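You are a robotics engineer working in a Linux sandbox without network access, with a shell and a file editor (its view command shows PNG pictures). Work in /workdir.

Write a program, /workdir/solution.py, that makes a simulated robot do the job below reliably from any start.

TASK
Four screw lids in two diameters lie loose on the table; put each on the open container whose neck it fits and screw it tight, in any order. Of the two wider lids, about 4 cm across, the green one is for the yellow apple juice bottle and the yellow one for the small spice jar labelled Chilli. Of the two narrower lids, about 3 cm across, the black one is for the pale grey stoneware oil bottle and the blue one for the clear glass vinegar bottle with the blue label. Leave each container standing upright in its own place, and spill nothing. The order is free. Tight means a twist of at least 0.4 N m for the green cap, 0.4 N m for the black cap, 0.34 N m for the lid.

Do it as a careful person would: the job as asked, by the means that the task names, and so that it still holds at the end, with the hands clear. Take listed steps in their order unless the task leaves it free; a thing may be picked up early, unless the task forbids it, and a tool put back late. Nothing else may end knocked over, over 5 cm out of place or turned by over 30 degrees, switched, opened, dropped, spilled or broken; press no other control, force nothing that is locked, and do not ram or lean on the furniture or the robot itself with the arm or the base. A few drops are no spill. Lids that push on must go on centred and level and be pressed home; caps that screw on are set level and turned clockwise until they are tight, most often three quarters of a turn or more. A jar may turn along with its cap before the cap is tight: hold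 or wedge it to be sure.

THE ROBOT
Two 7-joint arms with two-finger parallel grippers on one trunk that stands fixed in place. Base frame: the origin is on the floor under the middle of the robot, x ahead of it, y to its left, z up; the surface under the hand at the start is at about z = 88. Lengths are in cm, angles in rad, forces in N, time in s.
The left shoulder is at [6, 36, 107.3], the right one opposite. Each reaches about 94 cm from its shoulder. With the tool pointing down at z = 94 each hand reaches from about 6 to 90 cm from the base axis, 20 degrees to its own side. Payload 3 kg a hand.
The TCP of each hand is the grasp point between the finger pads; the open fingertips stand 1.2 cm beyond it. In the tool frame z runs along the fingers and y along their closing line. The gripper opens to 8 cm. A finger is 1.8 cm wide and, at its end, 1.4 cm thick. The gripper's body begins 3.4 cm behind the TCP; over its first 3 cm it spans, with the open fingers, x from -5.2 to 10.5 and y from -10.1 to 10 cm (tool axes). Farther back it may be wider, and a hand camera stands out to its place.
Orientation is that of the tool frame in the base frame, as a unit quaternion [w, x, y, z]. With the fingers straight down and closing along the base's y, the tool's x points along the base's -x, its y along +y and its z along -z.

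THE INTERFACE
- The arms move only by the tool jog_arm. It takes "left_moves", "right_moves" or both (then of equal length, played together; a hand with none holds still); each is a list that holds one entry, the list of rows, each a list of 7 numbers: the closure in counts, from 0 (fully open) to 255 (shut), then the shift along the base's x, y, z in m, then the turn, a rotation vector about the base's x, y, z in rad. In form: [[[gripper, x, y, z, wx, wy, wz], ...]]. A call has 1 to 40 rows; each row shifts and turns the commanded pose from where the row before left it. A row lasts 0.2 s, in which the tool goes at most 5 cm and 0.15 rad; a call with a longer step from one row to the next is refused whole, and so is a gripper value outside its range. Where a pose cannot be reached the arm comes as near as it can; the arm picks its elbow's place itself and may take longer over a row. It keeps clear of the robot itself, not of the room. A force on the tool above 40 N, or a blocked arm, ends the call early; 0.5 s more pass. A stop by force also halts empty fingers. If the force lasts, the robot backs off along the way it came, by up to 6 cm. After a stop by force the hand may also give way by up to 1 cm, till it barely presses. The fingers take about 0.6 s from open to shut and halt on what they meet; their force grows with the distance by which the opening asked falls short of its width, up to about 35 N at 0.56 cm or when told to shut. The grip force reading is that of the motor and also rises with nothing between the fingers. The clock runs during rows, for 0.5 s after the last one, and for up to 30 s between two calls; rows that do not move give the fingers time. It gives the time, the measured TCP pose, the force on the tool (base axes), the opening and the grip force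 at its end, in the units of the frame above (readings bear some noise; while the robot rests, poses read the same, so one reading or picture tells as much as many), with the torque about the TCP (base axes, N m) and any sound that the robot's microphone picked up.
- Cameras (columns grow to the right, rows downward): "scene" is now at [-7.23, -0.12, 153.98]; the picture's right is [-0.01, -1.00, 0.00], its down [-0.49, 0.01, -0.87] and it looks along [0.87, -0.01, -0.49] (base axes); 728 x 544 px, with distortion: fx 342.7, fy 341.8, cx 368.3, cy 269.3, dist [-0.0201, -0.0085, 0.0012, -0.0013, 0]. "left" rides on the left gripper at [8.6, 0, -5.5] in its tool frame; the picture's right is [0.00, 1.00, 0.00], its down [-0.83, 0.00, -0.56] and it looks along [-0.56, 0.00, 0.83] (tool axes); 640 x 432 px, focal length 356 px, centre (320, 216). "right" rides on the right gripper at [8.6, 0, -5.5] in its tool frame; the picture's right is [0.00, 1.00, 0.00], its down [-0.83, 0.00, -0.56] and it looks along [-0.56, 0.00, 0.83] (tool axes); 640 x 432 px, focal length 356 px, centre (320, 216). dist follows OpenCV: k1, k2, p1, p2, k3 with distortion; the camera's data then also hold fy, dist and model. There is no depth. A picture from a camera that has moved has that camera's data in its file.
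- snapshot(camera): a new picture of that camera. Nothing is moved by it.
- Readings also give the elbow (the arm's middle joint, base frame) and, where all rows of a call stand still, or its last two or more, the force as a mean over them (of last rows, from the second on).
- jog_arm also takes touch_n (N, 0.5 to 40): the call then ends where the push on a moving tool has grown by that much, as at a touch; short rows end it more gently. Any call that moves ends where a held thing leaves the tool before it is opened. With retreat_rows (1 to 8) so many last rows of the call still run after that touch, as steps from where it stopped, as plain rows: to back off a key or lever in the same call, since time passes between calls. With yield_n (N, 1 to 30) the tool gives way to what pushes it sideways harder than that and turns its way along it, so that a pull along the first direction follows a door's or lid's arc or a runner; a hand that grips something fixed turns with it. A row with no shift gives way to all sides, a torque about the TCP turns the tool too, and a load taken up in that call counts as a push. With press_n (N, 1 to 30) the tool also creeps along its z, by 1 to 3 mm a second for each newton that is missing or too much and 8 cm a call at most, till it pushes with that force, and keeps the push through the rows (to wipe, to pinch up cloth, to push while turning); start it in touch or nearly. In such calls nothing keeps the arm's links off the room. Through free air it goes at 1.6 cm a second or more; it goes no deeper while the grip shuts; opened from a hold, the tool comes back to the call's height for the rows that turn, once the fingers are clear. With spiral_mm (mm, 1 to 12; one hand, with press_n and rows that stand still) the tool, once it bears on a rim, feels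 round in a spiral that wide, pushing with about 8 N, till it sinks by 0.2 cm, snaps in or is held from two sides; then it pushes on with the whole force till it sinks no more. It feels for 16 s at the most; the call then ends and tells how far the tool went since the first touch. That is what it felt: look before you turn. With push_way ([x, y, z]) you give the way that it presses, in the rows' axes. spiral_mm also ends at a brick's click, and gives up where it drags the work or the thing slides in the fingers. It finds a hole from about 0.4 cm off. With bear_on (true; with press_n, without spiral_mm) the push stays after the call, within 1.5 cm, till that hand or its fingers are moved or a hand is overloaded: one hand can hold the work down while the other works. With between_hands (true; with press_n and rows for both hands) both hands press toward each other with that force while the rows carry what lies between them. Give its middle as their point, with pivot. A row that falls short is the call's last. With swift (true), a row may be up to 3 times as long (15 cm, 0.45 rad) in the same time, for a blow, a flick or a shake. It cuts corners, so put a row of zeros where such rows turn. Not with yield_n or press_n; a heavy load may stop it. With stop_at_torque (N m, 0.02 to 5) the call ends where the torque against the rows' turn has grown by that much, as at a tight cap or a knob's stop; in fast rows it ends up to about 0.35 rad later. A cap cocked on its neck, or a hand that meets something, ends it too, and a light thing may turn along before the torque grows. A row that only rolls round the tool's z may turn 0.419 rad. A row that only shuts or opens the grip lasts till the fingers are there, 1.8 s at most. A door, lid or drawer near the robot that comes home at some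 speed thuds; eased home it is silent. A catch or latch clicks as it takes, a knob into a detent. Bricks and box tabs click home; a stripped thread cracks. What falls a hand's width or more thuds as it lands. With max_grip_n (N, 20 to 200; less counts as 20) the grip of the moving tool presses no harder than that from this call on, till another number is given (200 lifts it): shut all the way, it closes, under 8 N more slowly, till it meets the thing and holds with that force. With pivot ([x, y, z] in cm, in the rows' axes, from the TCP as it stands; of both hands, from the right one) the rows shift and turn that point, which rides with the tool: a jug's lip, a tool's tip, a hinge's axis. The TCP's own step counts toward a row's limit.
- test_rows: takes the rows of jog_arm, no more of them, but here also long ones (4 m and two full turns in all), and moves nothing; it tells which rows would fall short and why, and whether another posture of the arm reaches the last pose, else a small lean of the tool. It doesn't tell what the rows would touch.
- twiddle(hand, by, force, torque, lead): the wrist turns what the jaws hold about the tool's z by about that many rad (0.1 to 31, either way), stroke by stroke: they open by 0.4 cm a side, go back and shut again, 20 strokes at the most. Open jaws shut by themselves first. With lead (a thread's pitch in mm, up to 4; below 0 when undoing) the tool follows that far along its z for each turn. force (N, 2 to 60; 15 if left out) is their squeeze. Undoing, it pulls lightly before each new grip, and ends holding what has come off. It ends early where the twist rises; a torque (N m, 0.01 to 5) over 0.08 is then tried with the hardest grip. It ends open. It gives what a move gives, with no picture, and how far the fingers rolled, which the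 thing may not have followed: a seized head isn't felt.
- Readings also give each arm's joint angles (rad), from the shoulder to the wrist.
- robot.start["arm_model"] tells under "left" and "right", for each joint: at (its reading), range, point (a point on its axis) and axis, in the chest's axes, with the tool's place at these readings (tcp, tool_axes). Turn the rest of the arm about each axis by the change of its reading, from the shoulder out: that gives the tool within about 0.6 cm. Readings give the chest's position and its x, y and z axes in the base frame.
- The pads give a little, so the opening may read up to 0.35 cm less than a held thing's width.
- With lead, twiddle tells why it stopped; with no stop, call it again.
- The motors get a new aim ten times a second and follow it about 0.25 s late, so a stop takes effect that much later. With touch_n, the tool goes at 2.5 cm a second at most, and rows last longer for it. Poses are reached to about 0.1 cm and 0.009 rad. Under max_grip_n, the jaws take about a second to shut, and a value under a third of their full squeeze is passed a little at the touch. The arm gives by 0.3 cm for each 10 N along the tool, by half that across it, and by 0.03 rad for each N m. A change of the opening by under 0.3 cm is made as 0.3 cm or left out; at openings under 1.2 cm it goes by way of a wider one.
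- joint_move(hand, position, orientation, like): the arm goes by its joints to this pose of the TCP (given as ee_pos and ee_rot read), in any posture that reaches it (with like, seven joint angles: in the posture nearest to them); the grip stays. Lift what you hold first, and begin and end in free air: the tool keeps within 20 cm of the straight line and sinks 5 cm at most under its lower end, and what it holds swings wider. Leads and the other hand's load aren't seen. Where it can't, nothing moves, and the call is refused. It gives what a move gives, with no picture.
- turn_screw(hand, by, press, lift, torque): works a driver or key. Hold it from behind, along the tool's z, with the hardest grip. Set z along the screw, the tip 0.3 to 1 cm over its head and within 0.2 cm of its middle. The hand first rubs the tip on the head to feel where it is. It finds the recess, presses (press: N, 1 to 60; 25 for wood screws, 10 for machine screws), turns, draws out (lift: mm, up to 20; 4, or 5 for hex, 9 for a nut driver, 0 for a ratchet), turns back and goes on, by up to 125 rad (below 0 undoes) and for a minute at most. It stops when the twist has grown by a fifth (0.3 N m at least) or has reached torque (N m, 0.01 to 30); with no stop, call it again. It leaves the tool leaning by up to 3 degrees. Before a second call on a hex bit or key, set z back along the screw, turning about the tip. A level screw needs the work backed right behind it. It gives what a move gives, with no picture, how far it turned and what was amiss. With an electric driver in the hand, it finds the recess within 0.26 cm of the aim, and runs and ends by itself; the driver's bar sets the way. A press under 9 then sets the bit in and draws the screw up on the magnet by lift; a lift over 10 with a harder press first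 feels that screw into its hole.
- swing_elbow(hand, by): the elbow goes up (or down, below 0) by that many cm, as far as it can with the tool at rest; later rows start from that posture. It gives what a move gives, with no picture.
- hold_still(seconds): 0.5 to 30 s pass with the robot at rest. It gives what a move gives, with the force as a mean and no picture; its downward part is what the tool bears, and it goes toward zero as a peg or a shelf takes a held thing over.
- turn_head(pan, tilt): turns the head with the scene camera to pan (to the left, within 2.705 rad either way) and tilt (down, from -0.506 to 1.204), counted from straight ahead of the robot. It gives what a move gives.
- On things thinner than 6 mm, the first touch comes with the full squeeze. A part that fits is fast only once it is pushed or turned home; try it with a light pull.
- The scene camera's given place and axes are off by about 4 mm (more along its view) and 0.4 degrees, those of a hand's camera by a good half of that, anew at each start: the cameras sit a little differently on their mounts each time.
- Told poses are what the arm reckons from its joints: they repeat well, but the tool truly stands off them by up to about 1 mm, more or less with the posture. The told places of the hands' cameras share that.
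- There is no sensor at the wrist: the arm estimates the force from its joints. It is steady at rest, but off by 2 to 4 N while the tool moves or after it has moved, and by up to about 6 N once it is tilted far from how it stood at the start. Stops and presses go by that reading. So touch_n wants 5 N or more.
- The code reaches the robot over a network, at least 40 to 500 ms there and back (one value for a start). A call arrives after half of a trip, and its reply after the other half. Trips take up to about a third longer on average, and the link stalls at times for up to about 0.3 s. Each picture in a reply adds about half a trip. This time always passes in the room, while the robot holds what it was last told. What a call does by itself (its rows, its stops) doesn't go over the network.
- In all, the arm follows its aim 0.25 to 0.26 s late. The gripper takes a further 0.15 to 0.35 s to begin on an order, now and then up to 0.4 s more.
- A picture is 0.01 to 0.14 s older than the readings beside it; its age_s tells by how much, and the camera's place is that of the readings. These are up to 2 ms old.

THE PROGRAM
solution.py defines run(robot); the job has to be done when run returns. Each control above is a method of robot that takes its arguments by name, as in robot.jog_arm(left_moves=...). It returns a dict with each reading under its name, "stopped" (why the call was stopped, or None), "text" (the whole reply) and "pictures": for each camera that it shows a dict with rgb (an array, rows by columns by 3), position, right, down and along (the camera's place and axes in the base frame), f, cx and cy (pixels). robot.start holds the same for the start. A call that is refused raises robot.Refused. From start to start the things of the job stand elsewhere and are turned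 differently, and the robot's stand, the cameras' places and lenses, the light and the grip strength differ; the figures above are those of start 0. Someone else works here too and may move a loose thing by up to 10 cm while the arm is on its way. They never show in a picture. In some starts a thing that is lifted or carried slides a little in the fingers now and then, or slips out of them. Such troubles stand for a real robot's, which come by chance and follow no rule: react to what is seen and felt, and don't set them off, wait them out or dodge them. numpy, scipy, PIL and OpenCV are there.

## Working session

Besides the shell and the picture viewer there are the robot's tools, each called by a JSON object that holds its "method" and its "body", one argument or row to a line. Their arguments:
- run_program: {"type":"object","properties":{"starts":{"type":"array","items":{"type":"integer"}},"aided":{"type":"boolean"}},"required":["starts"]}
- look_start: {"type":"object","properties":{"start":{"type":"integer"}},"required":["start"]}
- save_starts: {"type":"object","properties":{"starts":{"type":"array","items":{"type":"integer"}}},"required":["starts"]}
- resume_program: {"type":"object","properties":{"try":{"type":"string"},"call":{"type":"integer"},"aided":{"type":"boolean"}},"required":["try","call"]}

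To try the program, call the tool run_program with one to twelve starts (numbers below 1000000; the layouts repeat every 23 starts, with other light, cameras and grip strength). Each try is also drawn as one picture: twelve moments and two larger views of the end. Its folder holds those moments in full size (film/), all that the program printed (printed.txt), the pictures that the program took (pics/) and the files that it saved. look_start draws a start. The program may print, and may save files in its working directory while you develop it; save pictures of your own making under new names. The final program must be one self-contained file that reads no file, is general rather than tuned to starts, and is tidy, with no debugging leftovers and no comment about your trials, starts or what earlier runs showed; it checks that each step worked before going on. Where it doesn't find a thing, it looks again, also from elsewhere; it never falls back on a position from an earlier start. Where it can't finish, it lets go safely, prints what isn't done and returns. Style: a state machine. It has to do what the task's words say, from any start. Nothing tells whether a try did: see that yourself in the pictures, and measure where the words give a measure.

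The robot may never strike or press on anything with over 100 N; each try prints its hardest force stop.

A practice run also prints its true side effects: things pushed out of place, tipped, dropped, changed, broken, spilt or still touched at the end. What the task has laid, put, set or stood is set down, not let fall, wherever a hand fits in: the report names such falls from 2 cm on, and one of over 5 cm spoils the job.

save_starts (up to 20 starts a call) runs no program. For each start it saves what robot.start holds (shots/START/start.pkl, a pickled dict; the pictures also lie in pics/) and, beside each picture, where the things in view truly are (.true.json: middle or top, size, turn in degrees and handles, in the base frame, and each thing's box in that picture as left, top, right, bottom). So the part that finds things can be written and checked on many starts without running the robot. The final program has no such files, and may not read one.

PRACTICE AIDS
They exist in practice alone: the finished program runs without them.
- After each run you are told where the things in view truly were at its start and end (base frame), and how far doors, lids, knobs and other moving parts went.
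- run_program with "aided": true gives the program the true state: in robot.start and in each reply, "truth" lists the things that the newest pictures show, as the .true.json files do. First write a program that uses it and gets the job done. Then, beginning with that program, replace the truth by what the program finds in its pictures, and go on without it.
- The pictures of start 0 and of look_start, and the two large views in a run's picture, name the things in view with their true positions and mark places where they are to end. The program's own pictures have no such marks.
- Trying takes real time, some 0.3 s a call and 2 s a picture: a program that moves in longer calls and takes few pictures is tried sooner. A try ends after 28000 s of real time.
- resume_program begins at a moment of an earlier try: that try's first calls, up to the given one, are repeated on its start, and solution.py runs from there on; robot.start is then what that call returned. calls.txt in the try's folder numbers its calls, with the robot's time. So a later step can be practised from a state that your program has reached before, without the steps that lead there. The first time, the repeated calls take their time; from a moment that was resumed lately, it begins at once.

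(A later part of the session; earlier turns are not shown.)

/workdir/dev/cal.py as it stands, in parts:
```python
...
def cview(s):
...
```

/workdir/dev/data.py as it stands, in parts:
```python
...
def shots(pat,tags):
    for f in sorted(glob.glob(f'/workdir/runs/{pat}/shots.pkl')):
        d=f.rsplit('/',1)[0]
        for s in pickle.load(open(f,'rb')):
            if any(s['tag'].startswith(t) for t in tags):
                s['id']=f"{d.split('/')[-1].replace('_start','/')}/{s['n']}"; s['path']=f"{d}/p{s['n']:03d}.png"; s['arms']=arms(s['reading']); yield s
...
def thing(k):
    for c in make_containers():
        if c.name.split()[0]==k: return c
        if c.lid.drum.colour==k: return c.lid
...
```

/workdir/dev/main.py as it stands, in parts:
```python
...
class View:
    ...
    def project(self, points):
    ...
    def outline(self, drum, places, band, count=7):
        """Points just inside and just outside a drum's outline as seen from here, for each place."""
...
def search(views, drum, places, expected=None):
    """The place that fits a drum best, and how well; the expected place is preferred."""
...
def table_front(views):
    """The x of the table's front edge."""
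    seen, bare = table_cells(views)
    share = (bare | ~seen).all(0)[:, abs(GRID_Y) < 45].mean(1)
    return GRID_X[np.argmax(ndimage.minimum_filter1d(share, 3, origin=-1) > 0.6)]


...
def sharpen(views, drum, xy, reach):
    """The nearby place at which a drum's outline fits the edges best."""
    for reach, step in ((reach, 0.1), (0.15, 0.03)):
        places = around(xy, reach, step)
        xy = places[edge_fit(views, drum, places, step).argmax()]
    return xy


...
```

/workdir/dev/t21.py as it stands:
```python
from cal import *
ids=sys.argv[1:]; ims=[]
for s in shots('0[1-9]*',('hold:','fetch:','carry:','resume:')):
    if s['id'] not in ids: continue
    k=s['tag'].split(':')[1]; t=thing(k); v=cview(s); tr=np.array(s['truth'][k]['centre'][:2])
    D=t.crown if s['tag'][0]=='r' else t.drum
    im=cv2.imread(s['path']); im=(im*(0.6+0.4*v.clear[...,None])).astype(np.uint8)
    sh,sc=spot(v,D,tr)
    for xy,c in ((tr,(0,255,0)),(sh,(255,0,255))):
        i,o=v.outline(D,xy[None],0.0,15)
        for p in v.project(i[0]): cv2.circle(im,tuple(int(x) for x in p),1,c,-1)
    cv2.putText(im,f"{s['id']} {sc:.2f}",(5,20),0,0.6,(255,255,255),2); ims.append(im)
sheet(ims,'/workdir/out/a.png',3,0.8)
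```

```bash
cd /workdir/dev; cat parts/40_plan.py
```

```text
# ---------------------------------------------------------------- planning

HIGH = TABLE + 32           # an overhead hand passes over everything at this height
MARGINS = (1.4, 0.9)        # the gap that a plan keeps, and what it may settle for
CLUTTER_HEIGHT = 8.0
CARRY_LIFT = 0.9
STAND_OFF = 7.2             # the holding hand comes down this far short of its container
THREAD_DEPTH = 1.25         # a tight lid sits this much lower than one that lies on the rim
STROKE = 1.1                # a lid is turned this far between two grips
SCREW_LEANS = (0.0, 0.26)
PICK_LEANS = (0.0, 0.26, -0.26, 0.52, -0.52, -0.78)
YAW_STEP = np.pi / 12
GRID_X, GRID_Y = np.arange(20, 101, 1.0), np.arange(-80, 81, 1.0)
GRID = np.stack(np.meshgrid(GRID_X, GRID_Y, indexing="ij"), -1)
PARKED = np.array([0.0, -0.82, -0.09, 2.18, 0.06, 1.63, -0.7])
LOOKOUTS = np.array([[0.02, -0.46, 0.24, 1.93, 0.11, 1.66, 0.15],
                     [0.0, -0.3, -0.27, 1.85, 0.07, 1.6, -1.66]])


def bearing(start, goal):
    return np.arctan2(goal[1] - start[1], goal[0] - start[0])


def direction(heading):
    return np.array([np.cos(heading), np.sin(heading)])


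def fan(count):
    """0, 1, -1, 2, -2 ... steps of yaw."""
    return YAW_STEP * np.array(sorted(range(-count, count + 1), key=abs))


def fingertip_drop(lean):
    return 1.25 * np.cos(lean) + 0.9 * abs(np.sin(lean))


def grip_height(thing, lean):
    """The tool's z for taking a thing from above."""
    depth = thing.height - 0.3 if isinstance(thing, Lid) else 1.3
    return TABLE + thing.top[0] - depth + fingertip_drop(lean)


def rim_height(container, lean):
    """The tool's z when the lid in its fingers lies on the container's rim."""
    return grip_height(container.lid, lean) + container.height


def pick_opening(thing):
    return thing.top[1] + 2.0


class Layout:
    """Where the job's things stand and what else covers the table."""

    def __init__(self):
        self.containers = make_containers()
        self.lids = [container.lid for container in self.containers]
        self.clutter_gap = np.full(GRID.shape[:2], 99.0)
        self.front = GRID_X[-1]
        self.shunned = []       # routes on which something went wrong

    @property
    def things(self):
        """All that is known to stand on the table."""
        return [thing for thing in self.containers + self.lids if thing.xy is not None]

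    def clutter_distance(self, points):
        cells = np.rint(points[..., :2] - GRID[0, 0]).astype(int)
        cells = np.clip(cells, 0, np.array(GRID.shape[:2]) - 1)
        return self.clutter_gap[cells[..., 0], cells[..., 1]]

    def gap(self, balls, ignore):
        """The least gap between each set of balls and the things or the clutter."""
        rows = np.array([(0, 0, 0, 0)] + [row for thing in self.things if thing is not ignore
                                          for row in thing.cylinders()])
        x, y, z = (balls[..., i, None] for i in range(3))
        aside = np.maximum(np.hypot(x - rows[:, 0], y - rows[:, 1]) - rows[:, 2], 0)
        gaps = np.hypot(aside, np.maximum(z - rows[:, 3], 0)).min(-1)
        above = np.maximum(balls[..., 2] - TABLE - CLUTTER_HEIGHT, 0)
        gaps = np.minimum(gaps, np.hypot(self.clutter_distance(balls), above))
        return (gaps - balls[..., 3]).min(-1)

    def room(self, thing, points):
        """How much bare table would be left around a thing that stood at each point."""
        gaps = np.minimum(self.clutter_distance(points), points[..., 0] - self.front + 1)
        for other in self.things:
            if other is not thing:
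                for place in (other.xy, other.xy if other.home is None else other.home):
                    gaps = np.minimum(gaps, np.linalg.norm(points - place, axis=-1) - other.radius)
        return gaps - thing.radius

    def free_spots(self, thing, room):
        """Places with that much room for a thing: the nearest first, the farther ones thinned out."""
        spots = GRID[::3, ::3].reshape(-1, 2)
        spots = spots[self.room(thing, spots) > room]
        spots = spots[np.argsort(np.linalg.norm(spots - thing.xy, axis=1))]
        return [*spots[:40], *spots[40:160:3]]

    def shuns(self, hand, poses):
        return any(route.hand == hand and np.allclose(route.poses[1][:3], poses[1][:3], atol=(0.1, 0.1, 0.1, 1))
                   for route in self.shunned)


@dataclass
class Route:
    """A hand's way from its parked posture: by the joints to `entry`, then along `poses`."""
    hand: str
    target: Thing
    entry: np.ndarray
    poses: list
    end: np.ndarray
    opening: float
    lean: float

    @property
    def from_the_side(self):
        return abs(self.poses[0][2, 2]) < 0.5

    @property
    def width(self):
        """The width of what the hand grips on this route."""
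        return 2 * self.target.radius if self.from_the_side else self.target.top[1]


@dataclass
class Teamwork:
    """The routes on which one hand holds a container and the other screws its lid on."""
    hold: Route
    screw: Route
    fetch: Route = None

    @property
    def complete(self):
        return self.fetch is not None or self.hold.target.capped


class Planner:
    """Finds routes that keep a margin to the things, the clutter and the other arm."""

    def __init__(self, layout, margin):
        self.layout, self.margin = layout, margin

    def route(self, hand, poses, opening, target, lean=0.0, other_arm=None):
        """The route along these poses in the best posture, or None."""
        if self.layout.shuns(hand, poses):
            return None
        if other_arm is None:
            other_arm = self.parked(OTHER[hand])
        dense = interpolate(poses)
        balls = hand_balls(dense[::-1], opening)
        for part in (balls[:1], balls):
            if min(self.layout.gap(part, target).min(), ball_gap(part, other_arm).min()) < self.margin:
                return None
        entries = postures(hand, poses[0])
        entries = entries[::len(entries) // 40 + 1]
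        joints, ease = entries, np.full(len(entries), 0.6)
        for tool in dense:
            if not len(joints):
                return None
            joints, reached = follow(hand, joints, tool)
            spare = self.arm_gap(hand, joints, other_arm) - self.margin - 1
            ease = np.minimum(ease, np.minimum(joint_margin(joints) - 0.15, spare / 6))
            keep = reached & (ease > 0)
            entries, joints, ease = entries[keep], joints[keep], ease[keep]
        travel = np.linalg.norm(entries - PARKED, axis=1)
        for i in np.argsort(0.15 * travel - ease)[:3]:
            if self.passable(hand, entries[i], other_arm):
                return Route(hand, target, entries[i], poses, joints[i], opening, lean)
        return None

    def arm_gap(self, hand, joints, other_arm):
        balls = arm_balls(link_frames(hand, joints))
        trunk = np.hypot(np.maximum(balls[..., 0] + 10, 0), balls[..., 1]) - 12
        table = np.hypot(np.maximum(self.layout.front - 2 - balls[..., 0], 0),
                         np.maximum(balls[..., 2] - TABLE, 0))
        gaps = (np.minimum(trunk, table) - balls[..., 3]).min(-1)
        return np.minimum.reduce([gaps, self.layout.gap(balls, None), ball_gap(balls, other_arm)])

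    def waypoints(self, hand, start, goal, other_arm):
        """Postures by way of which an arm can swing from one to another through free air."""
        detours = np.random.default_rng(0).normal(0, 0.45, (40, 7))
        detours = detours[np.argsort(np.linalg.norm(detours, axis=1))]
        for middle in (start + goal) / 2 + np.vstack([np.zeros(7), detours]):
            joints = np.linspace([start, goal], middle, 8)[1:].reshape(-1, 7)
            balls = hand_balls(link_frames(hand, joints)[:, 7], 8.0)
            if joint_margin(middle) < 0.15 or balls[..., 2].min() < HIGH - 7:
                continue
            gap = min(ball_gap(balls, other_arm).min() - 4, self.arm_gap(hand, joints, other_arm).min())
            if gap > self.margin + 1:
                yield middle

    def passable(self, hand, joints, other_arm):
        return next(self.waypoints(hand, PARKED, joints, other_arm), None) is not None

    @staticmethod
    def hands_by_distance(xy):
        return sorted(HANDS, key=lambda hand: np.linalg.norm(xy - shoulder(hand)))

    def picks(self, thing, hand, lean):
        """Poses for taking a thing from above, as far as the hand fits there."""
        yaws = bearing(thing.xy, shoulder(hand)) + fan(11)
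        tools = np.array([overhead(thing.xy, grip_height(thing, lean), yaw, lean) for yaw in yaws])
        return tools[self.layout.gap(hand_balls(tools, pick_opening(thing)), thing) > self.margin]

    def fetch(self, thing, hand, lean):
        for tool in self.picks(thing, hand, lean):
            route = self.route(hand, [raised(tool, HIGH), tool], pick_opening(thing), thing, lean)
            if route:
                return route
        return None

    def ways(self, thing, spot):
        """Ways over the bare table from where a thing stands: straight, or round one corner."""
        start = thing.xy
        corners = GRID[::3, ::3].reshape(-1, 2)
        length = np.linalg.norm(corners - start, axis=1) + np.linalg.norm(corners - spot, axis=1)
        corners = corners[np.argsort(length)[:200]]
        parts = np.linspace(0, 1, 25)[:, None, None]
        least = min(self.margin, *(self.layout.room(thing, np.array([start, spot])) - 0.1))
        straight = self.layout.room(thing, start + parts * (spot - start)).min()
        bent = np.minimum(self.layout.room(thing, start + parts * (corners - start)),
                          self.layout.room(thing, spot + parts * (corners - spot))).min(0)
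        ways = [[start, corner, spot] for corner in corners[bent > least][:40:8]]
        return [[start, spot]] * int(straight > least) + ways

    def carry(self, thing, spot):
        """A route that takes a thing from above and moves it to a spot, just off the table."""
        ways = self.ways(thing, spot)
        for lean, hand, way in product(PICK_LEANS, self.hands_by_distance((thing.xy + spot) / 2), ways):
            for tool in self.picks(thing, hand, lean):
                low = [shifted(tool, [*(xy - thing.xy), 0]) for xy in way]
                poses = [raised(tool, HIGH), *low, raised(low[-1], HIGH)]
                route = self.route(hand, poses, pick_opening(thing), thing, lean)
                if route and self.passable(hand, route.end, self.parked(OTHER[hand])):
                    return route
        return None

    @staticmethod
    def parked(hand):
        return body_balls(hand, PARKED, 8.0)[0]

    def holds(self, container, hand):
        """Routes on which a hand comes down beside a container and takes it from the side."""
        for offset in np.roll(fan(5)[1:], -2):
            heading = bearing(shoulder(hand), container.xy) + offset
            tool = sideways(container.xy - 0.4 * direction(heading), TABLE + container.hold_height, heading)
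            beside = shifted(tool, -STAND_OFF * tool[:3, 2])
            route = self.route(hand, [raised(beside, HIGH + 2), beside, tool], 8.0, container)
            if route:
                yield route

    def screw(self, container, hold, lean):
        """A route for the other hand: down onto the neck and through one clockwise stroke."""
        hand = OTHER[hold.hand]
        holder = body_balls(hold.hand, hold.end, 2 * container.radius)[0]
        z = rim_height(container, lean) - THREAD_DEPTH
        heading = bearing((0, 0), hold.poses[-1][:2, 2])
        for yaw in heading + fan(12):
            first, last = (overhead(container.xy, z, yaw + side * STROKE / 2, lean) for side in (1, -1))
            route = self.route(hand, [raised(first, HIGH), first, last], pick_opening(container.lid),
                               container, lean, holder)
            if route:
                return route
        return None

    def teamwork(self, container):
        """Routes for closing a container where it stands; not complete if its lid is out of reach."""
        fetch = cache(lambda hand, lean: None if container.capped else self.fetch(container.lid, hand, lean))
        found = None
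        for holder in self.hands_by_distance(container.xy):
            for hold, lean in product(self.holds(container, holder), SCREW_LEANS):
                if found and not fetch(OTHER[holder], lean):
                    continue
                screw = self.screw(container, hold, lean)
                if screw:
                    found = Teamwork(hold, screw, fetch(OTHER[holder], lean))
                    if found.complete:
                        return found
        return found

    def put_down(self, taken):
        """A route to a free spot for the lid that was taken on another route, or None."""
        lid, route = taken.target, None
        lid.xy = taken.poses[1][:2, 3]
        for lid.xy in self.layout.free_spots(lid, 3.5):
            route = self.fetch(lid, taken.hand, taken.lean)
            if route:
                break
        lid.xy = None
        return route

    def reach(self, hand, lid, place, lean, other_arm=None):
        """A route straight to the grip on a lid that is to be at this pose in the air."""
        tool = place @ overhead((0, 0), grip_height(lid, lean) - TABLE, 0, lean)
        return self.route(hand, [shifted(tool, -8 * tool[:3, 2]), tool], pick_opening(lid), lid, lean, other_arm)

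    def handover(self, taken):
        """Routes on which a hand holds out the lid that it took, and the other takes it by its far face."""
        lid, quarter = taken.target, np.pi / 2 if taken.hand == "right" else -np.pi / 2
        for aside, roll in product((0, 10, -10), (0.5, 1)):
            axes = rot("z", quarter) @ rot("y", -np.pi / 2) @ rot("z", roll * quarter)
            place = pose((50, aside, HIGH + 6), axes)
            give = self.reach(taken.hand, lid, place, taken.lean)
            if give:
                giver = body_balls(give.hand, give.end, 2 * lid.radius)[0, :-6]
                place = place @ pose((0, 0, lid.height), rot("z", quarter) @ rot("x", np.pi))
                take = self.reach(OTHER[give.hand], lid, place, 0.0, giver)
                if take:
                    return give, take
        return None

    def carry_to_suit(self, thing, spots, suits):
        """A route that carries a thing to the first of these spots that suits, or None."""
        here = thing.xy
        if not any(len(self.picks(thing, "left", lean)) for lean in PICK_LEANS):
            return None
        for spot in spots:
            if np.linalg.norm(spot - here) < 2 or not self.ways(thing, spot):
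                continue
            thing.xy = spot
            suitable = suits()
            thing.xy = here
            route = self.carry(thing, spot) if suitable else None
            if route:
                return route
        return None

    def make_way(self, container, teamwork):
        """A route that moves a container, or else its lid, to where the hands can work on it, or None."""
        if teamwork:
            return self.carry_to_suit(container.lid, self.layout.free_spots(container.lid, 3.5),
                                      lambda: self.fetch(container.lid, teamwork.screw.hand, teamwork.screw.lean))
        spots = [spot for spot in self.layout.free_spots(container, 2.5)
                 if max(np.linalg.norm(spot - shoulder(hand)) for hand in HANDS) < 80]
        return self.carry_to_suit(container, spots, lambda: self.teamwork(container))

    def clear_around(self, container, teamwork):
        """A route that moves the nearest container away from what cannot be reached, or None."""
        hemmed_in = container.lid if teamwork else container
        others = [other for other in self.layout.containers if other.xy is not None and other is not hemmed_in]
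        for blocker in sorted(others, key=lambda other: np.linalg.norm(other.xy - hemmed_in.xy))[:2]:
            least = np.linalg.norm(blocker.xy - hemmed_in.xy) + 4
            spots = [spot for spot in self.layout.free_spots(blocker, 2.5)
                     if np.linalg.norm(spot - hemmed_in.xy) > least]
            route = self.carry_to_suit(blocker, spots[:20], lambda: True) if least < 24 else None
            if route:
                return route
        return None


def first_plan(layout, plan):
    """What a planner gives with the widest margin that allows it, or None."""
    return next(filter(None, (plan(Planner(layout, margin)) for margin in MARGINS)), None)


def next_step(layout, containers):
    """One of these containers with the teamwork that closes it or a route that makes way for that."""
    options = []
    for margin, container in product(MARGINS, containers):
        planner = Planner(layout, margin)
        teamwork = planner.teamwork(container)
        if teamwork and teamwork.complete:
            return container, teamwork
        options.append((planner, container, teamwork))
    options.sort(key=lambda option: option[2] is None)
    for remedy, (planner, container, teamwork) in product((Planner.make_way, Planner.clear_around), options):
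        route = remedy(planner, container, teamwork)
        if route:
            return container, route
    return None, None
```

```bash
cd /workdir/dev; cat parts/30_kin.py parts/60_arms.py; cat aided2_sol.py t20.py data.py cal.py
```

```text
# ---------------------------------------------------------------- arm geometry

def pose(position, axes):
    matrix = np.eye(4)
    matrix[:3, :3], matrix[:3, 3] = axes, position
    return matrix


def rot(axis, angle):
    return Rotation.from_rotvec(np.multiply.outer(angle, np.eye(3)["xyz".index(axis)])).as_matrix()


def overhead(xy, z, yaw, lean=0.0):
    """Fingers down, the camera's side towards `yaw` and dipped by `lean`."""
    return pose([*xy, z], rot("z", yaw) @ rot("y", lean) @ np.diag([1.0, -1.0, -1.0]))


def sideways(xy, z, heading):
    """Fingers level and pointing along `heading`, the camera on top."""
    return overhead(xy, z, heading, -np.pi / 2)


def shifted(tool, shift):
    return pose(tool[:3, 3] + shift, tool[:3, :3])


def raised(tool, z):
    return pose([*tool[:2, 3], z], tool[:3, :3])


def difference(start, goal):
    """The shift and the rotation vector that lead from one pose to another."""
    turn = goal[..., :3, :3] @ np.swapaxes(start[..., :3, :3], -1, -2)
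    return goal[..., :3, 3] - start[..., :3, 3], Rotation.from_matrix(turn).as_rotvec()


def interpolate(poses, step=3.0, turn_step=0.28):
    dense = [poses[0]]
    for start, goal in zip(poses, poses[1:]):
        shift, turn = difference(start, goal)
        count = int(max(np.linalg.norm(shift) / step, np.linalg.norm(turn) / turn_step)) + 1
        for part in np.arange(1, count + 1) / count:
            axes = Rotation.from_rotvec(part * turn).as_matrix() @ start[:3, :3]
            dense.append(pose(start[:3, 3] + part * shift, axes))
    return np.array(dense)


# The right arm in modified Denavit-Hartenberg form; the left one is its mirror image.
SHOULDER = np.array([6.0, -36.0, 107.3])
LINKS = ((0, 0, 0), (0, 0, -1), (0, 31.6, 1), (8.25, 0, 1), (-8.25, 38.4, -1), (0, 0, 1), (8.8, 0, 1))
FLANGE_TO_TOOL = pose([0, 0, 20.7], rot("z", 0.75 * np.pi))
JOINT_SIGN = np.array([1, 1, 1, -1, 1, -1, 1.0])
JOINT_ZERO = np.array([0, 0, 0, 0, 0, np.pi, np.pi / 4])
JOINT_LOW = np.array([-2.862, -1.727, -2.862, 0.105, -2.862, -0.575, -3.647])
JOINT_HIGH = np.array([2.862, 1.727, 2.862, 3.036, 2.862, 3.124, 2.076])
MIRROR = np.diag([1.0, -1.0, 1.0, 1.0])


def shoulder(hand):
    return SHOULDER[:2] * (1, -1 if hand == "left" else 1)


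def joint_margin(joints):
    return np.minimum(joints - JOINT_LOW, JOINT_HIGH - joints).min(-1)


def link_frames(hand, joints):
    """The frames of the seven links and of the tool, for each row of joint angles."""
    angles = np.atleast_2d(joints) * JOINT_SIGN + JOINT_ZERO
    frames = np.empty((len(angles), 8, 4, 4))
    frame = pose(SHOULDER, np.eye(3))
    for i, (offset, length, twist) in enumerate(LINKS):
        cos, sin, straight = np.cos(angles[:, i]), np.sin(angles[:, i]), 1 - abs(twist)
        link = np.zeros((len(angles), 4, 4))
        link[:, :3, 0] = np.c_[cos, sin * straight, sin * twist]
        link[:, :3, 1] = np.c_[-sin, cos * straight, cos * twist]
        link[:, 1:3, 2] = -twist, straight
        link[:, :, 3] = offset, -length * twist, length * straight, 1
        frames[:, i] = frame = frame @ link
    frames[:, 7] = frame @ FLANGE_TO_TOOL
    if hand == "left":
        frames = MIRROR @ frames
        frames[:, 7] = frames[:, 7] @ MIRROR
    return frames


def follow(hand, joints, goal):
    """Where the joints go when the tool is jogged to a nearby pose, and whether it gets there."""
    sign = JOINT_SIGN * (-1 if hand == "left" else 1)
    for _ in range(4):
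        frames = link_frames(hand, joints)
        shift, turn = difference(frames[:, 7], goal)
        error = np.hstack([shift / 50, turn])
        axes = frames[:, :7, :3, 2] * sign[:, None]
        levers = frames[:, 7:, :3, 3] - frames[:, :7, :3, 3]
        jacobian = np.concatenate([np.cross(axes, levers) / 50, axes], 2)
        normal = jacobian.transpose(0, 2, 1) @ jacobian + 1e-4 * np.eye(6)
        change = (jacobian @ np.linalg.solve(normal, error[..., None]))[..., 0]
        joints = joints + np.clip(change, -0.3, 0.3)
    return joints, np.linalg.norm(error, axis=1) < 2e-3


def postures(hand, goal, samples=96):
    """Joint angles that reach a pose, solved in closed form for a range of wrist rolls."""
    flange = (MIRROR @ goal @ MIRROR if hand == "left" else goal) @ np.linalg.inv(FLANGE_TO_TOOL)
    up, back = rot("x", np.pi / 2), rot("x", -np.pi / 2)
    q7 = np.tile(np.linspace(-2.86, 2.86, samples), 4)
    wrist_flip, shoulder_flip = np.repeat([0, 1, 0, 1], samples), np.repeat([1, 1, -1, -1], samples)
    wrist = flange[:3, :3] @ (up @ rot("z", q7)).transpose(0, 2, 1)
    reach = np.einsum("nji,nj->ni", wrist, SHOULDER - flange[:3, 3] + 8.8 * wrist[:, :, 0])
    upper, fore = np.hypot(8.25, 31.6), np.hypot(8.25, 38.4)
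    cos4 = (upper ** 2 + fore ** 2 - (reach ** 2).sum(1)) / (2 * upper * fore)
    q4 = np.arccos(np.clip(cos4, -1, 1)) - np.arctan2(38.4, -8.25) + np.arctan2(-31.6, -8.25)
    span = rot("z", -q4) @ [-8.25, -31.6, 0] - [-8.25, 38.4, 0]
    sin5 = reach[:, 2] / span[:, 0]
    q5 = np.arcsin(np.clip(sin5, -1, 1))
    q5 = np.where(wrist_flip, np.sign(q5) * np.pi - q5, q5)
    q6 = np.arctan2(span[:, 1], span[:, 0] * np.cos(q5)) - np.arctan2(reach[:, 1], reach[:, 0])
    q6 = (q6 + 1) % (2 * np.pi) - 1
    arm = wrist @ (up @ rot("z", q4) @ back @ rot("z", q5) @ up @ rot("z", q6)).transpose(0, 2, 1)
    q1 = np.arctan2(shoulder_flip * arm[:, 1, 2], shoulder_flip * arm[:, 0, 2])
    q2 = shoulder_flip * np.arccos(np.clip(arm[:, 2, 2], -1, 1))
    q3 = np.arctan2(shoulder_flip * arm[:, 2, 1], -shoulder_flip * arm[:, 2, 0])
    joints = (np.c_[q1, q2, q3, q4, q5, q6, q7] - JOINT_ZERO) * JOINT_SIGN
    return joints[(abs(cos4) < 1) & (abs(sin5) < 1) & (joint_margin(joints) > 0.15)]


# The robot's shape as balls: (link, x, y, z, radius) on the arm, (x, y, z, radius) on the tool.
ARM_BALLS = np.array([
    (1, 0, -7, 3, 6.3), (1, 0, -14, 0, 6), (2, 0, 0, -9, 6), (2, 4, 3, -3, 6), (2, 8.25, 6, 0, 6),
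    (3, 0, 0, 5.5, 6), (3, -4, 5, 2.5, 6), (3, -8.25, 9.5, 0, 5.8), (4, 0, 0, -24, 5.8),
    (4, 0, 2, -20, 5.5), (4, 0, 6, -16, 4.4), (4, 0, 8, -11, 4), (4, 0, 8.5, -6, 4.2),
    (4, 0, 8, 0, 5.3), (4, 0, 4, 0, 5.3), (5, 0, 0, 0.8, 5.2), (5, 4.5, 0, 0.5, 5)])
HAND_BALLS = np.array([
    *product([0], [0], [-14, -17.5, -21, -24.5], [4.6]),
    *product([0], [-7.5, -4.8, 4.8, 7.5], [-13], [2.4]),
    *product([0], np.linspace(-8, 8, 7), [-6.7, -9.5], [2.3]),
    *product([-1, 1], np.linspace(-9.1, 9.1, 11), [-4.4], [1.05]),
    *product([-4.55], [-1, 1], [-5.1, -6.2, -7.3], [0.7]),
    (8.9, 0, -6.5, 2), (6.5, 0, -7.7, 0.8), (4.5, 0, -8.5, 0.8)])
FINGER_BALLS = np.array([(0, 0.7, 0.3, 1), (0, 1.5, -1.3, 1.05), (0, 2, -2.7, 1.05)])


def hand_balls(tools, opening):
    """Rows of (x, y, z, radius) for each tool pose; the fingers' six come last."""
    finger = FINGER_BALLS + (0, opening / 2, 0, 0)
    balls = np.vstack([HAND_BALLS, finger, finger * (1, -1, 1, 1)])
    centres = balls[:, :3] @ np.swapaxes(tools[..., :3, :3], -1, -2) + tools[..., None, :3, 3]
    return np.concatenate([centres, np.broadcast_to(balls[:, 3:], centres[..., :1].shape)], -1)


def arm_balls(frames):
    """Rows of (x, y, z, radius) for each set of link frames."""
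    frames = frames[:, ARM_BALLS[:, 0].astype(int)]
    centres = np.einsum("nsij,sj->nsi", frames[..., :3, :3], ARM_BALLS[:, 1:4]) + frames[..., :3, 3]
    return np.concatenate([centres, np.broadcast_to(ARM_BALLS[:, 4:], centres[..., :1].shape)], -1)


def body_balls(hand, joints, opening):
    frames = link_frames(hand, joints)
    return np.concatenate([arm_balls(frames), hand_balls(frames[:, 7], opening)], 1)


def ball_gap(balls, others):
    """The least gap between each set of balls and a fixed set of others."""
    a, b = balls[..., :3], others[:, :3]
    squared = (a ** 2).sum(-1)[..., None] + (b ** 2).sum(-1) - 2 * a @ b.T
    return (np.sqrt(np.maximum(squared, 0)) - others[:, 3] - balls[..., 3:]).min((-1, -2))


# ---------------------------------------------------------------- moving

SHUT = 255
ROWS_PER_CALL = 39
SLOW_STEP = 0.9             # per row, wherever the hand might meet something
TURN_STEP = 0.14


class Arms:
    """The robot's two arms and its cameras."""

    def __init__(self, robot):
        self.robot = robot
        self.reading = robot.start
        self.closure = dict.fromkeys(HANDS, 0)
        self.mount_errors = {hand: mount_error(View(robot.start["pictures"][hand], self.balls(hand)),
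                                               self.tool(hand), self.width(hand)) for hand in HANDS}

    def call(self, control, **arguments):
        try:
            self.reading = getattr(self.robot, control)(**arguments)
        except self.robot.Refused as refusal:
            raise Setback(f"{control} was refused: {refusal}") from refusal
        return self.reading["stopped"]

    def read(self, hand, name):
        return np.array(self.reading[f"{hand}_{name}"])

    def tool(self, hand):
        w, x, y, z = self.read(hand, "ee_rot")
        return pose(self.read(hand, "ee_pos"), Rotation.from_quat([x, y, z, w]).as_matrix())

    def joints(self, hand):
        return self.read(hand, "joint angles")

    def width(self, hand):
        return float(self.read(hand, "grip_width"))

    def balls(self, hand):
        """The shape of an arm, with the lid or neck that its shut fingers may hold."""
        balls = body_balls(hand, self.joints(hand), self.width(hand))[0]
        return np.vstack([balls, (*self.tool(hand)[:3, 3], 2.3)]) if self.closure[hand] == SHUT else balls

    def twist(self, hand, xy):
        """The torque on a hand about the upright axis through a point, in N m."""
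        lever = (self.tool(hand)[:3, 3] - (*xy, TABLE)) / 100
        return (self.read(hand, "wrist_torque") + np.cross(lever, self.read(hand, "ft_force")))[2]

    def jog(self, hand, shift=(0, 0, 0), turn=(0, 0, 0), rows=1, rest=1, **options):
        """Shift and turn the tool in equal rows, then rest; returns why it stopped early, if it did."""
        closure = self.closure[hand]
        row = [closure, *(np.divide(shift, 100 * rows).tolist()), *(np.divide(turn, rows).tolist())]
        moves = [row] * rows + [[closure, 0, 0, 0, 0, 0, 0]] * rest
        return self.call("jog_arm", **{f"{hand}_moves": [moves]}, **options)

    def move(self, hand, goal, step=SLOW_STEP, tolerance=0.15):
        """Take the tool straight to a pose."""
        for _ in range(4):
            shift, turn = difference(self.tool(hand), goal)
            distance, angle = np.linalg.norm(shift), np.linalg.norm(turn)
            if distance < tolerance and angle < tolerance / 8:
                return
            rows = int(max(distance / step, angle / TURN_STEP)) + 1
            part = min(1, ROWS_PER_CALL / rows)
            stopped = self.jog(hand, part * shift, part * turn, min(rows, ROWS_PER_CALL))
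            if stopped:
                raise Setback(f"the {hand} hand was stopped: {stopped}")
        if np.linalg.norm(difference(self.tool(hand), goal)[0]) > tolerance + 0.3:
            raise Setback(f"the {hand} hand fell short")

    def grip(self, hand, opening):
        """Set the fingers to an opening; returns the width that they come to."""
        self.closure[hand] = int(round(SHUT * (1 - min(opening, 8.0) / 8)))
        self.jog(hand, rest=2)
        return self.width(hand)

    def swing(self, hand, joints):
        """Go by the joints to a posture; returns whether the robot found a way there."""
        if abs(self.joints(hand) - joints).max() < 0.12:
            return True
        tool = link_frames(hand, joints)[0, 7]
        x, y, z, w = Rotation.from_matrix(tool[:3, :3]).as_quat().tolist()
        try:
            self.reading = self.robot.joint_move(hand=hand, position=tool[:3, 3].tolist(),
                                                 orientation=[w, x, y, z], like=joints.tolist())
        except self.robot.Refused:
            return False
        if self.reading["stopped"]:
            raise Setback(f"the {hand} arm was stopped: {self.reading['stopped']}")
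        return abs(self.joints(hand) - joints).max() < 0.35

    def view(self, camera, hands=HANDS):
        """A new picture, in which the arms of these hands may hide things."""
        picture = self.robot.snapshot(camera=camera)["pictures"][camera]
        view = View(picture, np.vstack([self.balls(hand) for hand in hands]))
        if camera in HANDS:
            view.position += self.tool(camera)[:3, :3] @ self.mount_errors[camera]
        return view

    def close_view(self, hand):
        """A hand's view of what is right before it, where the other arm is only background."""
        return self.view(hand, [hand])


import sys; sys.path.insert(0,'/workdir/dev')
from spy import *
@tagged
class Watched(Job):
    """Runs on its own perception; the truth is only logged."""
    def true(self,t): return np.array(self.arms.robot.truth[tkey(t)]['centre'])
    def note(self,*a): self.arms.robot.log.write('      # '+' '.join(map(str,a))+'\n')
    def locate(self,hand,thing,drum):
        self.arms.robot.tag+=':'+tkey(thing)
        xy=super().locate(hand,thing,drum)
        if self.arms.robot.truth:
            e=xy-self.true(thing)[:2]
            if np.linalg.norm(e)>0.5: print('locate',thing.name,hand,e)
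        return xy
    def aim(self,route):
        c=route.target; self.arms.robot.tag+=':'+tkey(c); T=self.arms.tool(route.hand)
        on,grip=super().aim(route)
        if self.arms.robot.truth:
            lid=(on@np.linalg.inv(T)@[*self.true(c.lid),1])[:3]; e=lid-(*self.true(c)[:2],TABLE+c.height+c.lid.height/2); t=self.arms.robot.truth[tkey(c.lid)]['tilt']
            self.note('aim',tkey(c),e,t)
            if t>2 or np.linalg.norm(e)>0.45: print('aim',tkey(c),e,t)
        return on,grip
    def twist(self):
        t=super().twist(); tr=self.arms.robot.truth; c=self.container
        self.note('tw',tkey(c),'%.2f %.2f'%(c.turned,t),(tr[tkey(c.lid)]['yaw']-tr[tkey(c)]['yaw'])%360 if tr else '')
        return t
    def tighten(self):
        st=super().tighten(); return st
def run(robot): Watched(Spy(robot)).run()
from cal import *
import json,collections,time
L=json.load(open('layouts.json'))
def sets(pat):
    if pat=='old':
        for k in range(23):
            d=pickle.load(open(f"../runs/{'009' if k<12 else '010'}_start{k}/survey.pkl",'rb'))[0]; a=Arms(R(d['reading'])); B=np.vstack([a.balls(h) for h in HANDS]); vs=[]
            for c,p in d['pics'].items():
                v=View(p,B); vs.append(v)
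                if c!='scene': v.position=v.position+a.tool(c)[:3,:3]@mount_error(v,a.tool(c),a.width(c))
            yield str(k),vs,{n:(*xy,88) for n,xy in L[str(k)].items()}
    else:
        S=list(shots(pat,('survey',)))
        for i in range(0,len(S),3):
            k=int(S[i]['id'].split('/')[1])%23; tr={n:(*xy,88) for n,xy in L[str(k)].items()}; tr.update({n:t['centre'] for n,t in S[i+2]['truth'].items()})
            yield S[i]['id'],[cview(s) for s in S[i:i+3]],tr
st=collections.defaultdict(list)
for name,vs,tr in sets(sys.argv[1]):
    cs=make_containers(); front=table_front(vs); places=GRID[(GRID_X>front)&(GRID_X<85)][:,abs(GRID_Y)<65].reshape(-1,2)
    todo=[]
    for c in cs:
        c.capped=tr[c.lid.drum.colour][2]>95; t=np.array(tr[c.name.split()[0]][:2])
        st['crown '+c.name[:3]+str(c.capped)].append([0,0,match(vs,c.crown,around(t,.6,.2),.4).max(),0])
        todo.append((c,c.look,t))
    todo+=[(c.lid,c.lid.drum,np.array(tr[c.lid.drum.colour][:2])) for c in cs if not c.capped]
    for t,drum,p in todo:
        xy,sc=search(vs,drum,around(p+.4,2,1)); sh=sharpen(vs,drum,xy,0.8); xy2,sc2=search(vs,drum,places[np.linalg.norm(places-p,axis=1)>4])
        st[t.name[:3]+'C'*getattr(t,'capped',False)].append([np.linalg.norm(xy-p),np.linalg.norm(sh-p),sc,sc2])
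        if sc<sc2+0.1 or np.linalg.norm(sh-p)>0.8: print(name,t.name,xy-p,sh-p,'%.2f %.2f'%(sc,sc2),xy2)
        t.xy=p
        for v in vs: v.hide(t)
for k,r in sorted(st.items()): r=np.array(r); print(k,len(r),'err',r[:,:2].mean(0),r[:,:2].max(0),'score',np.percentile(r[:,2],[0,20,50,100]),'false',np.percentile(r[:,3],[50,100]))
import sys,glob,pickle,cv2,numpy as np
import main
from main import *
np.set_printoptions(precision=2,suppress=True,linewidth=200)
class R:
    def __init__(s,r): s.start=r
def arms(r):
    a=Arms.__new__(Arms); a.reading=r; a.closure={h:SHUT if r[h+'_grasp_force']>10 else 0 for h in HANDS}; return a
def shots(pat,tags):
    for f in sorted(glob.glob(f'/workdir/runs/{pat}/shots.pkl')):
        d=f.rsplit('/',1)[0]
        for s in pickle.load(open(f,'rb')):
            if any(s['tag'].startswith(t) for t in tags):
                s['id']=f"{d.split('/')[-1].replace('_start','/')}/{s['n']}"; s['path']=f"{d}/p{s['n']:03d}.png"; s['arms']=arms(s['reading']); yield s
def pic(s): return dict(s['pic'],rgb=cv2.imread(s['path'])[...,::-1].copy())
def view(s): return View(pic(s),np.vstack([s['arms'].balls(h) for h in (HANDS if s['tag'].startswith('survey') else [s['cam']])]))
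def thing(k):
    for c in make_containers():
        if c.name.split()[0]==k: return c
        if c.lid.drum.colour==k: return c.lid
def sheet(ims,path,cols=3,scale=0.66):
    ims=[cv2.resize(i,None,fx=scale,fy=scale,interpolation=cv2.INTER_AREA) for i in ims]
    while len(ims)%cols: ims.append(0*ims[0])
    cv2.imwrite(path,np.vstack([np.hstack(ims[i:i+cols]) for i in range(0,len(ims),cols)]))
from data import *
_c={}
def cview(s):
    v=view(s); h=s['cam']
    if h!='scene':
        d=s['path'].rsplit('/',1)[0]
        if (d,h) not in _c:
            s0=next(x for x in shots(d.rsplit('/',1)[1],('',)) if x['cam']==h); _c[d,h]=mount_error(view(s0),s0['arms'].tool(h),s0['arms'].width(h))
        v.position=v.position+s['arms'].tool(h)[:3,:3]@_c[d,h]
    return v
```

```bash
cd /workdir/dev; export OMP_NUM_THREADS=1 OPENBLAS_NUM_THREADS=1; cat > t30.py <<'E'
from cal import *
import json
S=list(shots('022_start124',('',)))
for s in S: print(s['id'],s['tag'],s['cam'], s['truth'].get('vinegar',{}).get('centre') if s['truth'] else None)
S=[s for s in S if s['tag'].startswith('survey')]
for i in range(0,len(S),3):
    vs=[cview(s) for s in S[i:i+3]]
    c=thing('vinegar'); front=table_front(vs); places=GRID[(GRID_X>front)&(GRID_X<85)][:,abs(GRID_Y)<65].reshape(-1,2)
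    xy,sc=search(vs,c.drum,places); print(S[i]['id'],xy,sc,sharpen(vs,c.drum,xy,.3),[sharpen([v],c.drum,np.array([49,-35.]),2) for v in vs])
E
python3 t30.py; cat ../runs/022_start124/printed.txt
```

```text
022/124/6 survey scene [49.0, -35.0, 99.6]
022/124/7 survey left [49.0, -35.0, 99.6]
022/124/8 survey right [49.0, -35.0, 99.6]
022/124/11 survey left [49.0, -35.0, 99.6]
022/124/12 survey scene [49.0, -35.0, 99.6]
022/124/17 survey right [49.0, -35.0, 99.6]
022/124/18 survey scene [49.0, -35.0, 99.6]
022/124/25 fetch:blue right [49.0, -35.0, 99.6]
022/124/36 hold:vinegar left [49.0, -35.0, 99.6]
022/124/40 survey scene [49.0, -35.0, 99.6]
022/124/41 survey left [49.0, -35.0, 99.6]
022/124/42 survey right [49.0, -35.0, 99.6]
022/124/51 survey scene [49.0, -35.0, 99.6]
022/124/52 survey left [49.0, -35.0, 99.6]
022/124/53 survey right [49.0, -35.0, 99.6]
022/124/58 fetch:blue right [49.0, -35.0, 99.6]
022/124/69 hold:vinegar left [49.0, -35.0, 99.6]
022/124/73 survey scene [49.0, -35.0, 99.6]
022/124/74 survey left [49.0, -35.0, 99.6]
022/124/75 survey right [49.0, -35.0, 99.6]
022/124/84 survey scene [49.0, -35.0, 99.6]
022/124/85 survey left [49.0, -35.0, 99.6]
022/124/86 survey right [49.0, -35.0, 99.6]
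022/124/91 fetch:blue right [49.0, -35.0, 99.6]
022/124/102 hold:vinegar left [49.0, -35.0, 99.6]
022/124/106 survey scene [49.0, -35.0, 99.6]
022/124/107 survey left [49.0, -35.0, 99.6]
022/124/108 survey right [49.0, -35.0, 99.6]
022/124/117 survey scene [49.0, -35.0, 99.6]
022/124/118 survey left [49.0, -35.0, 99.6]
022/124/119 survey right [49.0, -35.0, 99.6]
022/124/124 fetch:blue right [49.0, -35.0, 99.6]
022/124/135 hold:vinegar left [49.0, -35.0, 99.6]
022/124/139 survey scene [49.0, -35.0, 99.6]
022/124/140 survey left [49.0, -35.0, 99.6]
022/124/141 survey right [49.0, -35.0, 99.6]
022/124/150 survey scene [49.0, -35.0, 99.6]
022/124/151 survey left [49.0, -35.0, 99.6]
022/124/152 survey right [49.0, -35.0, 99.6]
022/124/157 fetch:blue right [49.0, -35.0, 99.6]
022/124/168 hold:vinegar left [49.0, -35.0, 99.6]
022/124/172 survey scene [49.0, -35.0, 99.6]
022/124/173 survey left [49.0, -35.0, 99.6]
022/124/174 survey right [49.0, -35.0, 99.6]
022/124/183 survey scene [49.0, -35.0, 99.6]
022/124/184 survey left [49.0, -35.0, 99.6]
022/124/185 survey right [49.0, -35.0, 99.6]
022/124/190 fetch:green left [49.0, -35.0, 99.6]
022/124/201 hold:apple right [49.0, -35.0, 99.6]
022/124/208 seat:apple left [49.0, -35.0, 99.6]
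022/124/242 survey scene [49.0, -35.0, 99.6]
022/124/243 survey left [49.0, -35.0, 99.6]
022/124/244 survey right [49.0, -35.0, 99.6]
022/124/249 carry:oil left [49.0, -35.0, 99.6]
022/124/260 survey scene [49.0, -35.0, 99.6]
022/124/261 survey left [49.0, -35.0, 99.6]
022/124/262 survey right [49.0, -35.0, 99.6]
022/124/267 fetch:black right [49.0, -35.0, 99.6]
022/124/282 hold:oil left [49.0, -35.0, 99.6]
022/124/289 seat:oil right [49.0, -35.0, 99.6]
022/124/329 survey scene [49.0, -35.0, 99.6]
022/124/330 survey left [49.0, -35.0, 99.6]
022/124/331 survey right [49.0, -35.0, 99.6]
022/124/336 carry:spice left [49.0, -35.0, 99.6]
022/124/347 survey scene [49.0, -35.0, 99.6]
022/124/348 survey left [49.0, -35.0, 99.6]
022/124/349 survey right [49.0, -35.0, 99.6]
022/124/354 fetch:yellow left [49.0, -35.0, 99.6]
022/124/365 hold:spice right [49.0, -35.0, 99.6]
022/124/372 seat:spice left [49.0, -35.0, 99.6]
022/124/410 survey scene [49.0, -35.0, 99.6]
022/124/411 survey left [49.0, -35.0, 99.6]
022/124/412 survey right [49.0, -35.0, 99.6]
022/124/417 carry:oil left [49.0, -35.0, 99.6]
022/124/428 survey scene [49.0, -35.0, 99.6]
022/124/429 survey left [49.0, -35.0, 99.6]
022/124/430 survey right [49.0, -35.0, 99.6]
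022/124/435 carry:spice left [49.0, -35.0, 99.6]
022/124/446 survey scene [49.0, -35.0, 99.6]
022/124/447 survey left [49.0, -35.0, 99.6]
022/124/448 survey right [49.0, -35.0, 99.6]
022/124/6 [ 48.4 -33.4] 0.64283496 [ 48.27 -33.47] [array([ 47.73, -33.  ]), array([ 48.6 , -35.36]), array([ 48.96, -35.33])]
022/124/11 [ 48.2 -33.4] 0.7257077 [ 48.33 -33.33] [array([ 46.85, -37.15]), array([ 47.7 , -32.97]), array([ 49.37, -35.1 ])]
022/124/18 [ 48.2 -33.4] 0.81128234 [ 48.06 -33.25] [array([ 47.7 , -32.97]), array([ 47.55, -32.91]), array([ 48.63, -35.26])]
022/124/42 [ 48.4 -33.4] 0.6468576 [ 48.27 -33.46] [array([ 48.93, -35.33]), array([ 47.7 , -32.97]), array([ 48.54, -35.27])]
022/124/53 [ 49.  -35.2] 0.64873224 [ 48.97 -35.23] [array([ 48.93, -35.33]), array([ 47.67, -32.94]), array([ 48.57, -35.27])]
022/124/75 [ 49.  -35.4] 0.6551208 [ 48.97 -35.27] [array([ 48.9 , -35.33]), array([ 47.7 , -32.97]), array([ 48.57, -35.27])]
022/124/86 [ 49.  -35.2] 0.66015685 [ 49.03 -35.24] [array([ 48.87, -35.33]), array([ 47.67, -32.97]), array([ 48.6, -35.2])]
022/124/108 [ 48.4 -33.4] 0.6486045 [ 48.33 -33.43] [array([ 48.94, -35.33]), array([ 47.7 , -32.97]), array([ 48.63, -35.26])]
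022/124/119 [ 48.8 -35.2] 0.6584561 [ 48.9  -35.27] [array([ 48.9 , -35.33]), array([ 47.7 , -32.97]), array([ 48.57, -35.24])]
022/124/141 [ 49.  -35.2] 0.6447247 [ 49.03 -35.23] [array([ 48.94, -35.3 ]), array([ 47.38, -32.88]), array([ 48.63, -35.26])]
022/124/152 [ 49.  -35.2] 0.6586248 [ 48.97 -35.27] [array([ 48.9 , -35.33]), array([ 47.73, -33.  ]), array([ 48.57, -35.27])]
022/124/174 [ 49.  -35.4] 0.64747894 [ 48.9  -35.27] [array([ 48.9 , -35.33]), array([ 47.7 , -32.97]), array([ 48.6, -35.3])]
022/124/185 [ 48.2 -33.2] 0.64685524 [ 48.26 -33.46] [array([ 48.9 , -35.33]), array([ 47.7 , -32.97]), array([ 48.6 , -35.23])]
022/124/244 [ 49.  -35.2] 0.6585956 [ 49.04 -35.27] [array([ 48.96, -35.33]), array([ 47.7 , -32.97]), array([ 48.63, -35.36])]
022/124/262 [ 49.  -35.2] 0.65568036 [ 48.9  -35.27] [array([ 48.9, -35.3]), array([ 47.55, -32.91]), array([ 48.63, -35.43])]
022/124/331 [ 48.4 -33.4] 0.6531157 [ 48.3  -33.46] [array([ 48.93, -35.33]), array([ 47.7 , -32.97]), array([ 48.63, -35.39])]
022/124/349 [ 48.4 -33.4] 0.64536893 [ 48.3  -33.43] [array([ 48.96, -35.33]), array([ 47.7 , -32.97]), array([ 48.6, -35.3])]
022/124/412 [ 49.  -35.2] 0.6558429 [ 48.97 -35.27] [array([ 48.96, -35.3 ]), array([ 47.55, -32.91]), array([ 48.54, -35.24])]
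022/124/430 [ 49.  -35.2] 0.6589555 [ 48.93 -35.27] [array([ 48.93, -35.33]), array([ 47.7, -33. ]), array([ 48.64, -35.27])]
022/124/448 [ 49.4 -35.2] 0.76364183 [ 48.95 -35.33] [array([ 48.9 , -35.33])]
HOLD: the vinegar bottle is no longer where it was
HOLD: the vinegar bottle is no longer where it was
HOLD: the vinegar bottle is no longer where it was
HOLD: the vinegar bottle is no longer where it was
HOLD: the vinegar bottle is no longer where it was
Not done: the blue lid is not tight on the vinegar bottle.
```

```bash
cd /workdir/dev; export OMP_NUM_THREADS=1 OPENBLAS_NUM_THREADS=1; cat > t31.py <<'E'
from cal import *
S=list(shots('022_start124',('survey',)))[:3]
ims=[]
c=thing('vinegar')
for s in S:
    v=cview(s); im=cv2.imread(s['path']); ctr=v.project(np.array([49,-35,97.])); K=5
    x0,y0=int(np.clip(ctr[0]-60,0,im.shape[1]-120)),int(np.clip(ctr[1]-70,0,im.shape[0]-140))
    big=cv2.resize(im[y0:y0+140,x0:x0+120],None,fx=K,fy=K,interpolation=cv2.INTER_CUBIC)
    for xy,col in (((49,-35.),(0,255,0)),((48.2,-33.4),(0,0,255))):
        a,b=v.outline(c.drum,np.array([xy]),0,15)
        for p in v.project(a[0]): cv2.circle(big,tuple(((p-(x0,y0)+.5)*K).astype(int)),1,col,-1)
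    ims.append(big)
cv2.imwrite('out/a.png',np.hstack(ims))
E
python3 t31.py
```

```text
(no output)
```

View /workdir/dev/out/a.png

```text
The path /workdir/dev/out/a.png does not exist. Please provide a valid path.
```

```bash
cd /workdir/dev; ls -la out | head; ls; grep -n "out/" t21.py
```

```text
__pycache__
aided1.py
aided2.py
aided2_sol.py
build.py
cal.py
col.py
data.py
entries.pkl
fault.py
geo_view.py
kin.py
kin0.py
layouts.json
lg.py
list.py
main.py
maps
ov.py
parts
prof.py
shape.py
spy.py
summ.py
t0.py
t1.py
t10.py
t11.py
t12.py
t13.py
t14.py
t15.py
t16.py
t17.py
t18.py
t19.py
t2.py
t20.py
t21.py
t22.py
t23.py
t24.py
t25.py
t26.py
t27.py
t28.py
t29.py
t3.py
t30.py
t31.py
t4.py
t5.py
t6.py
t7.py
t8.py
t9.py
v1.py
xb.py
13:sheet(ims,'/workdir/out/a.png',3,0.8)ls: cannot access 'out': No such file or directory
```

```bash
cd /workdir/dev; export OMP_NUM_THREADS=1 OPENBLAS_NUM_THREADS=1; sed -i "s#'out/a.png'#'/workdir/out/a.png'#" t31.py; python3 t31.py
```

```text
(no output)
```

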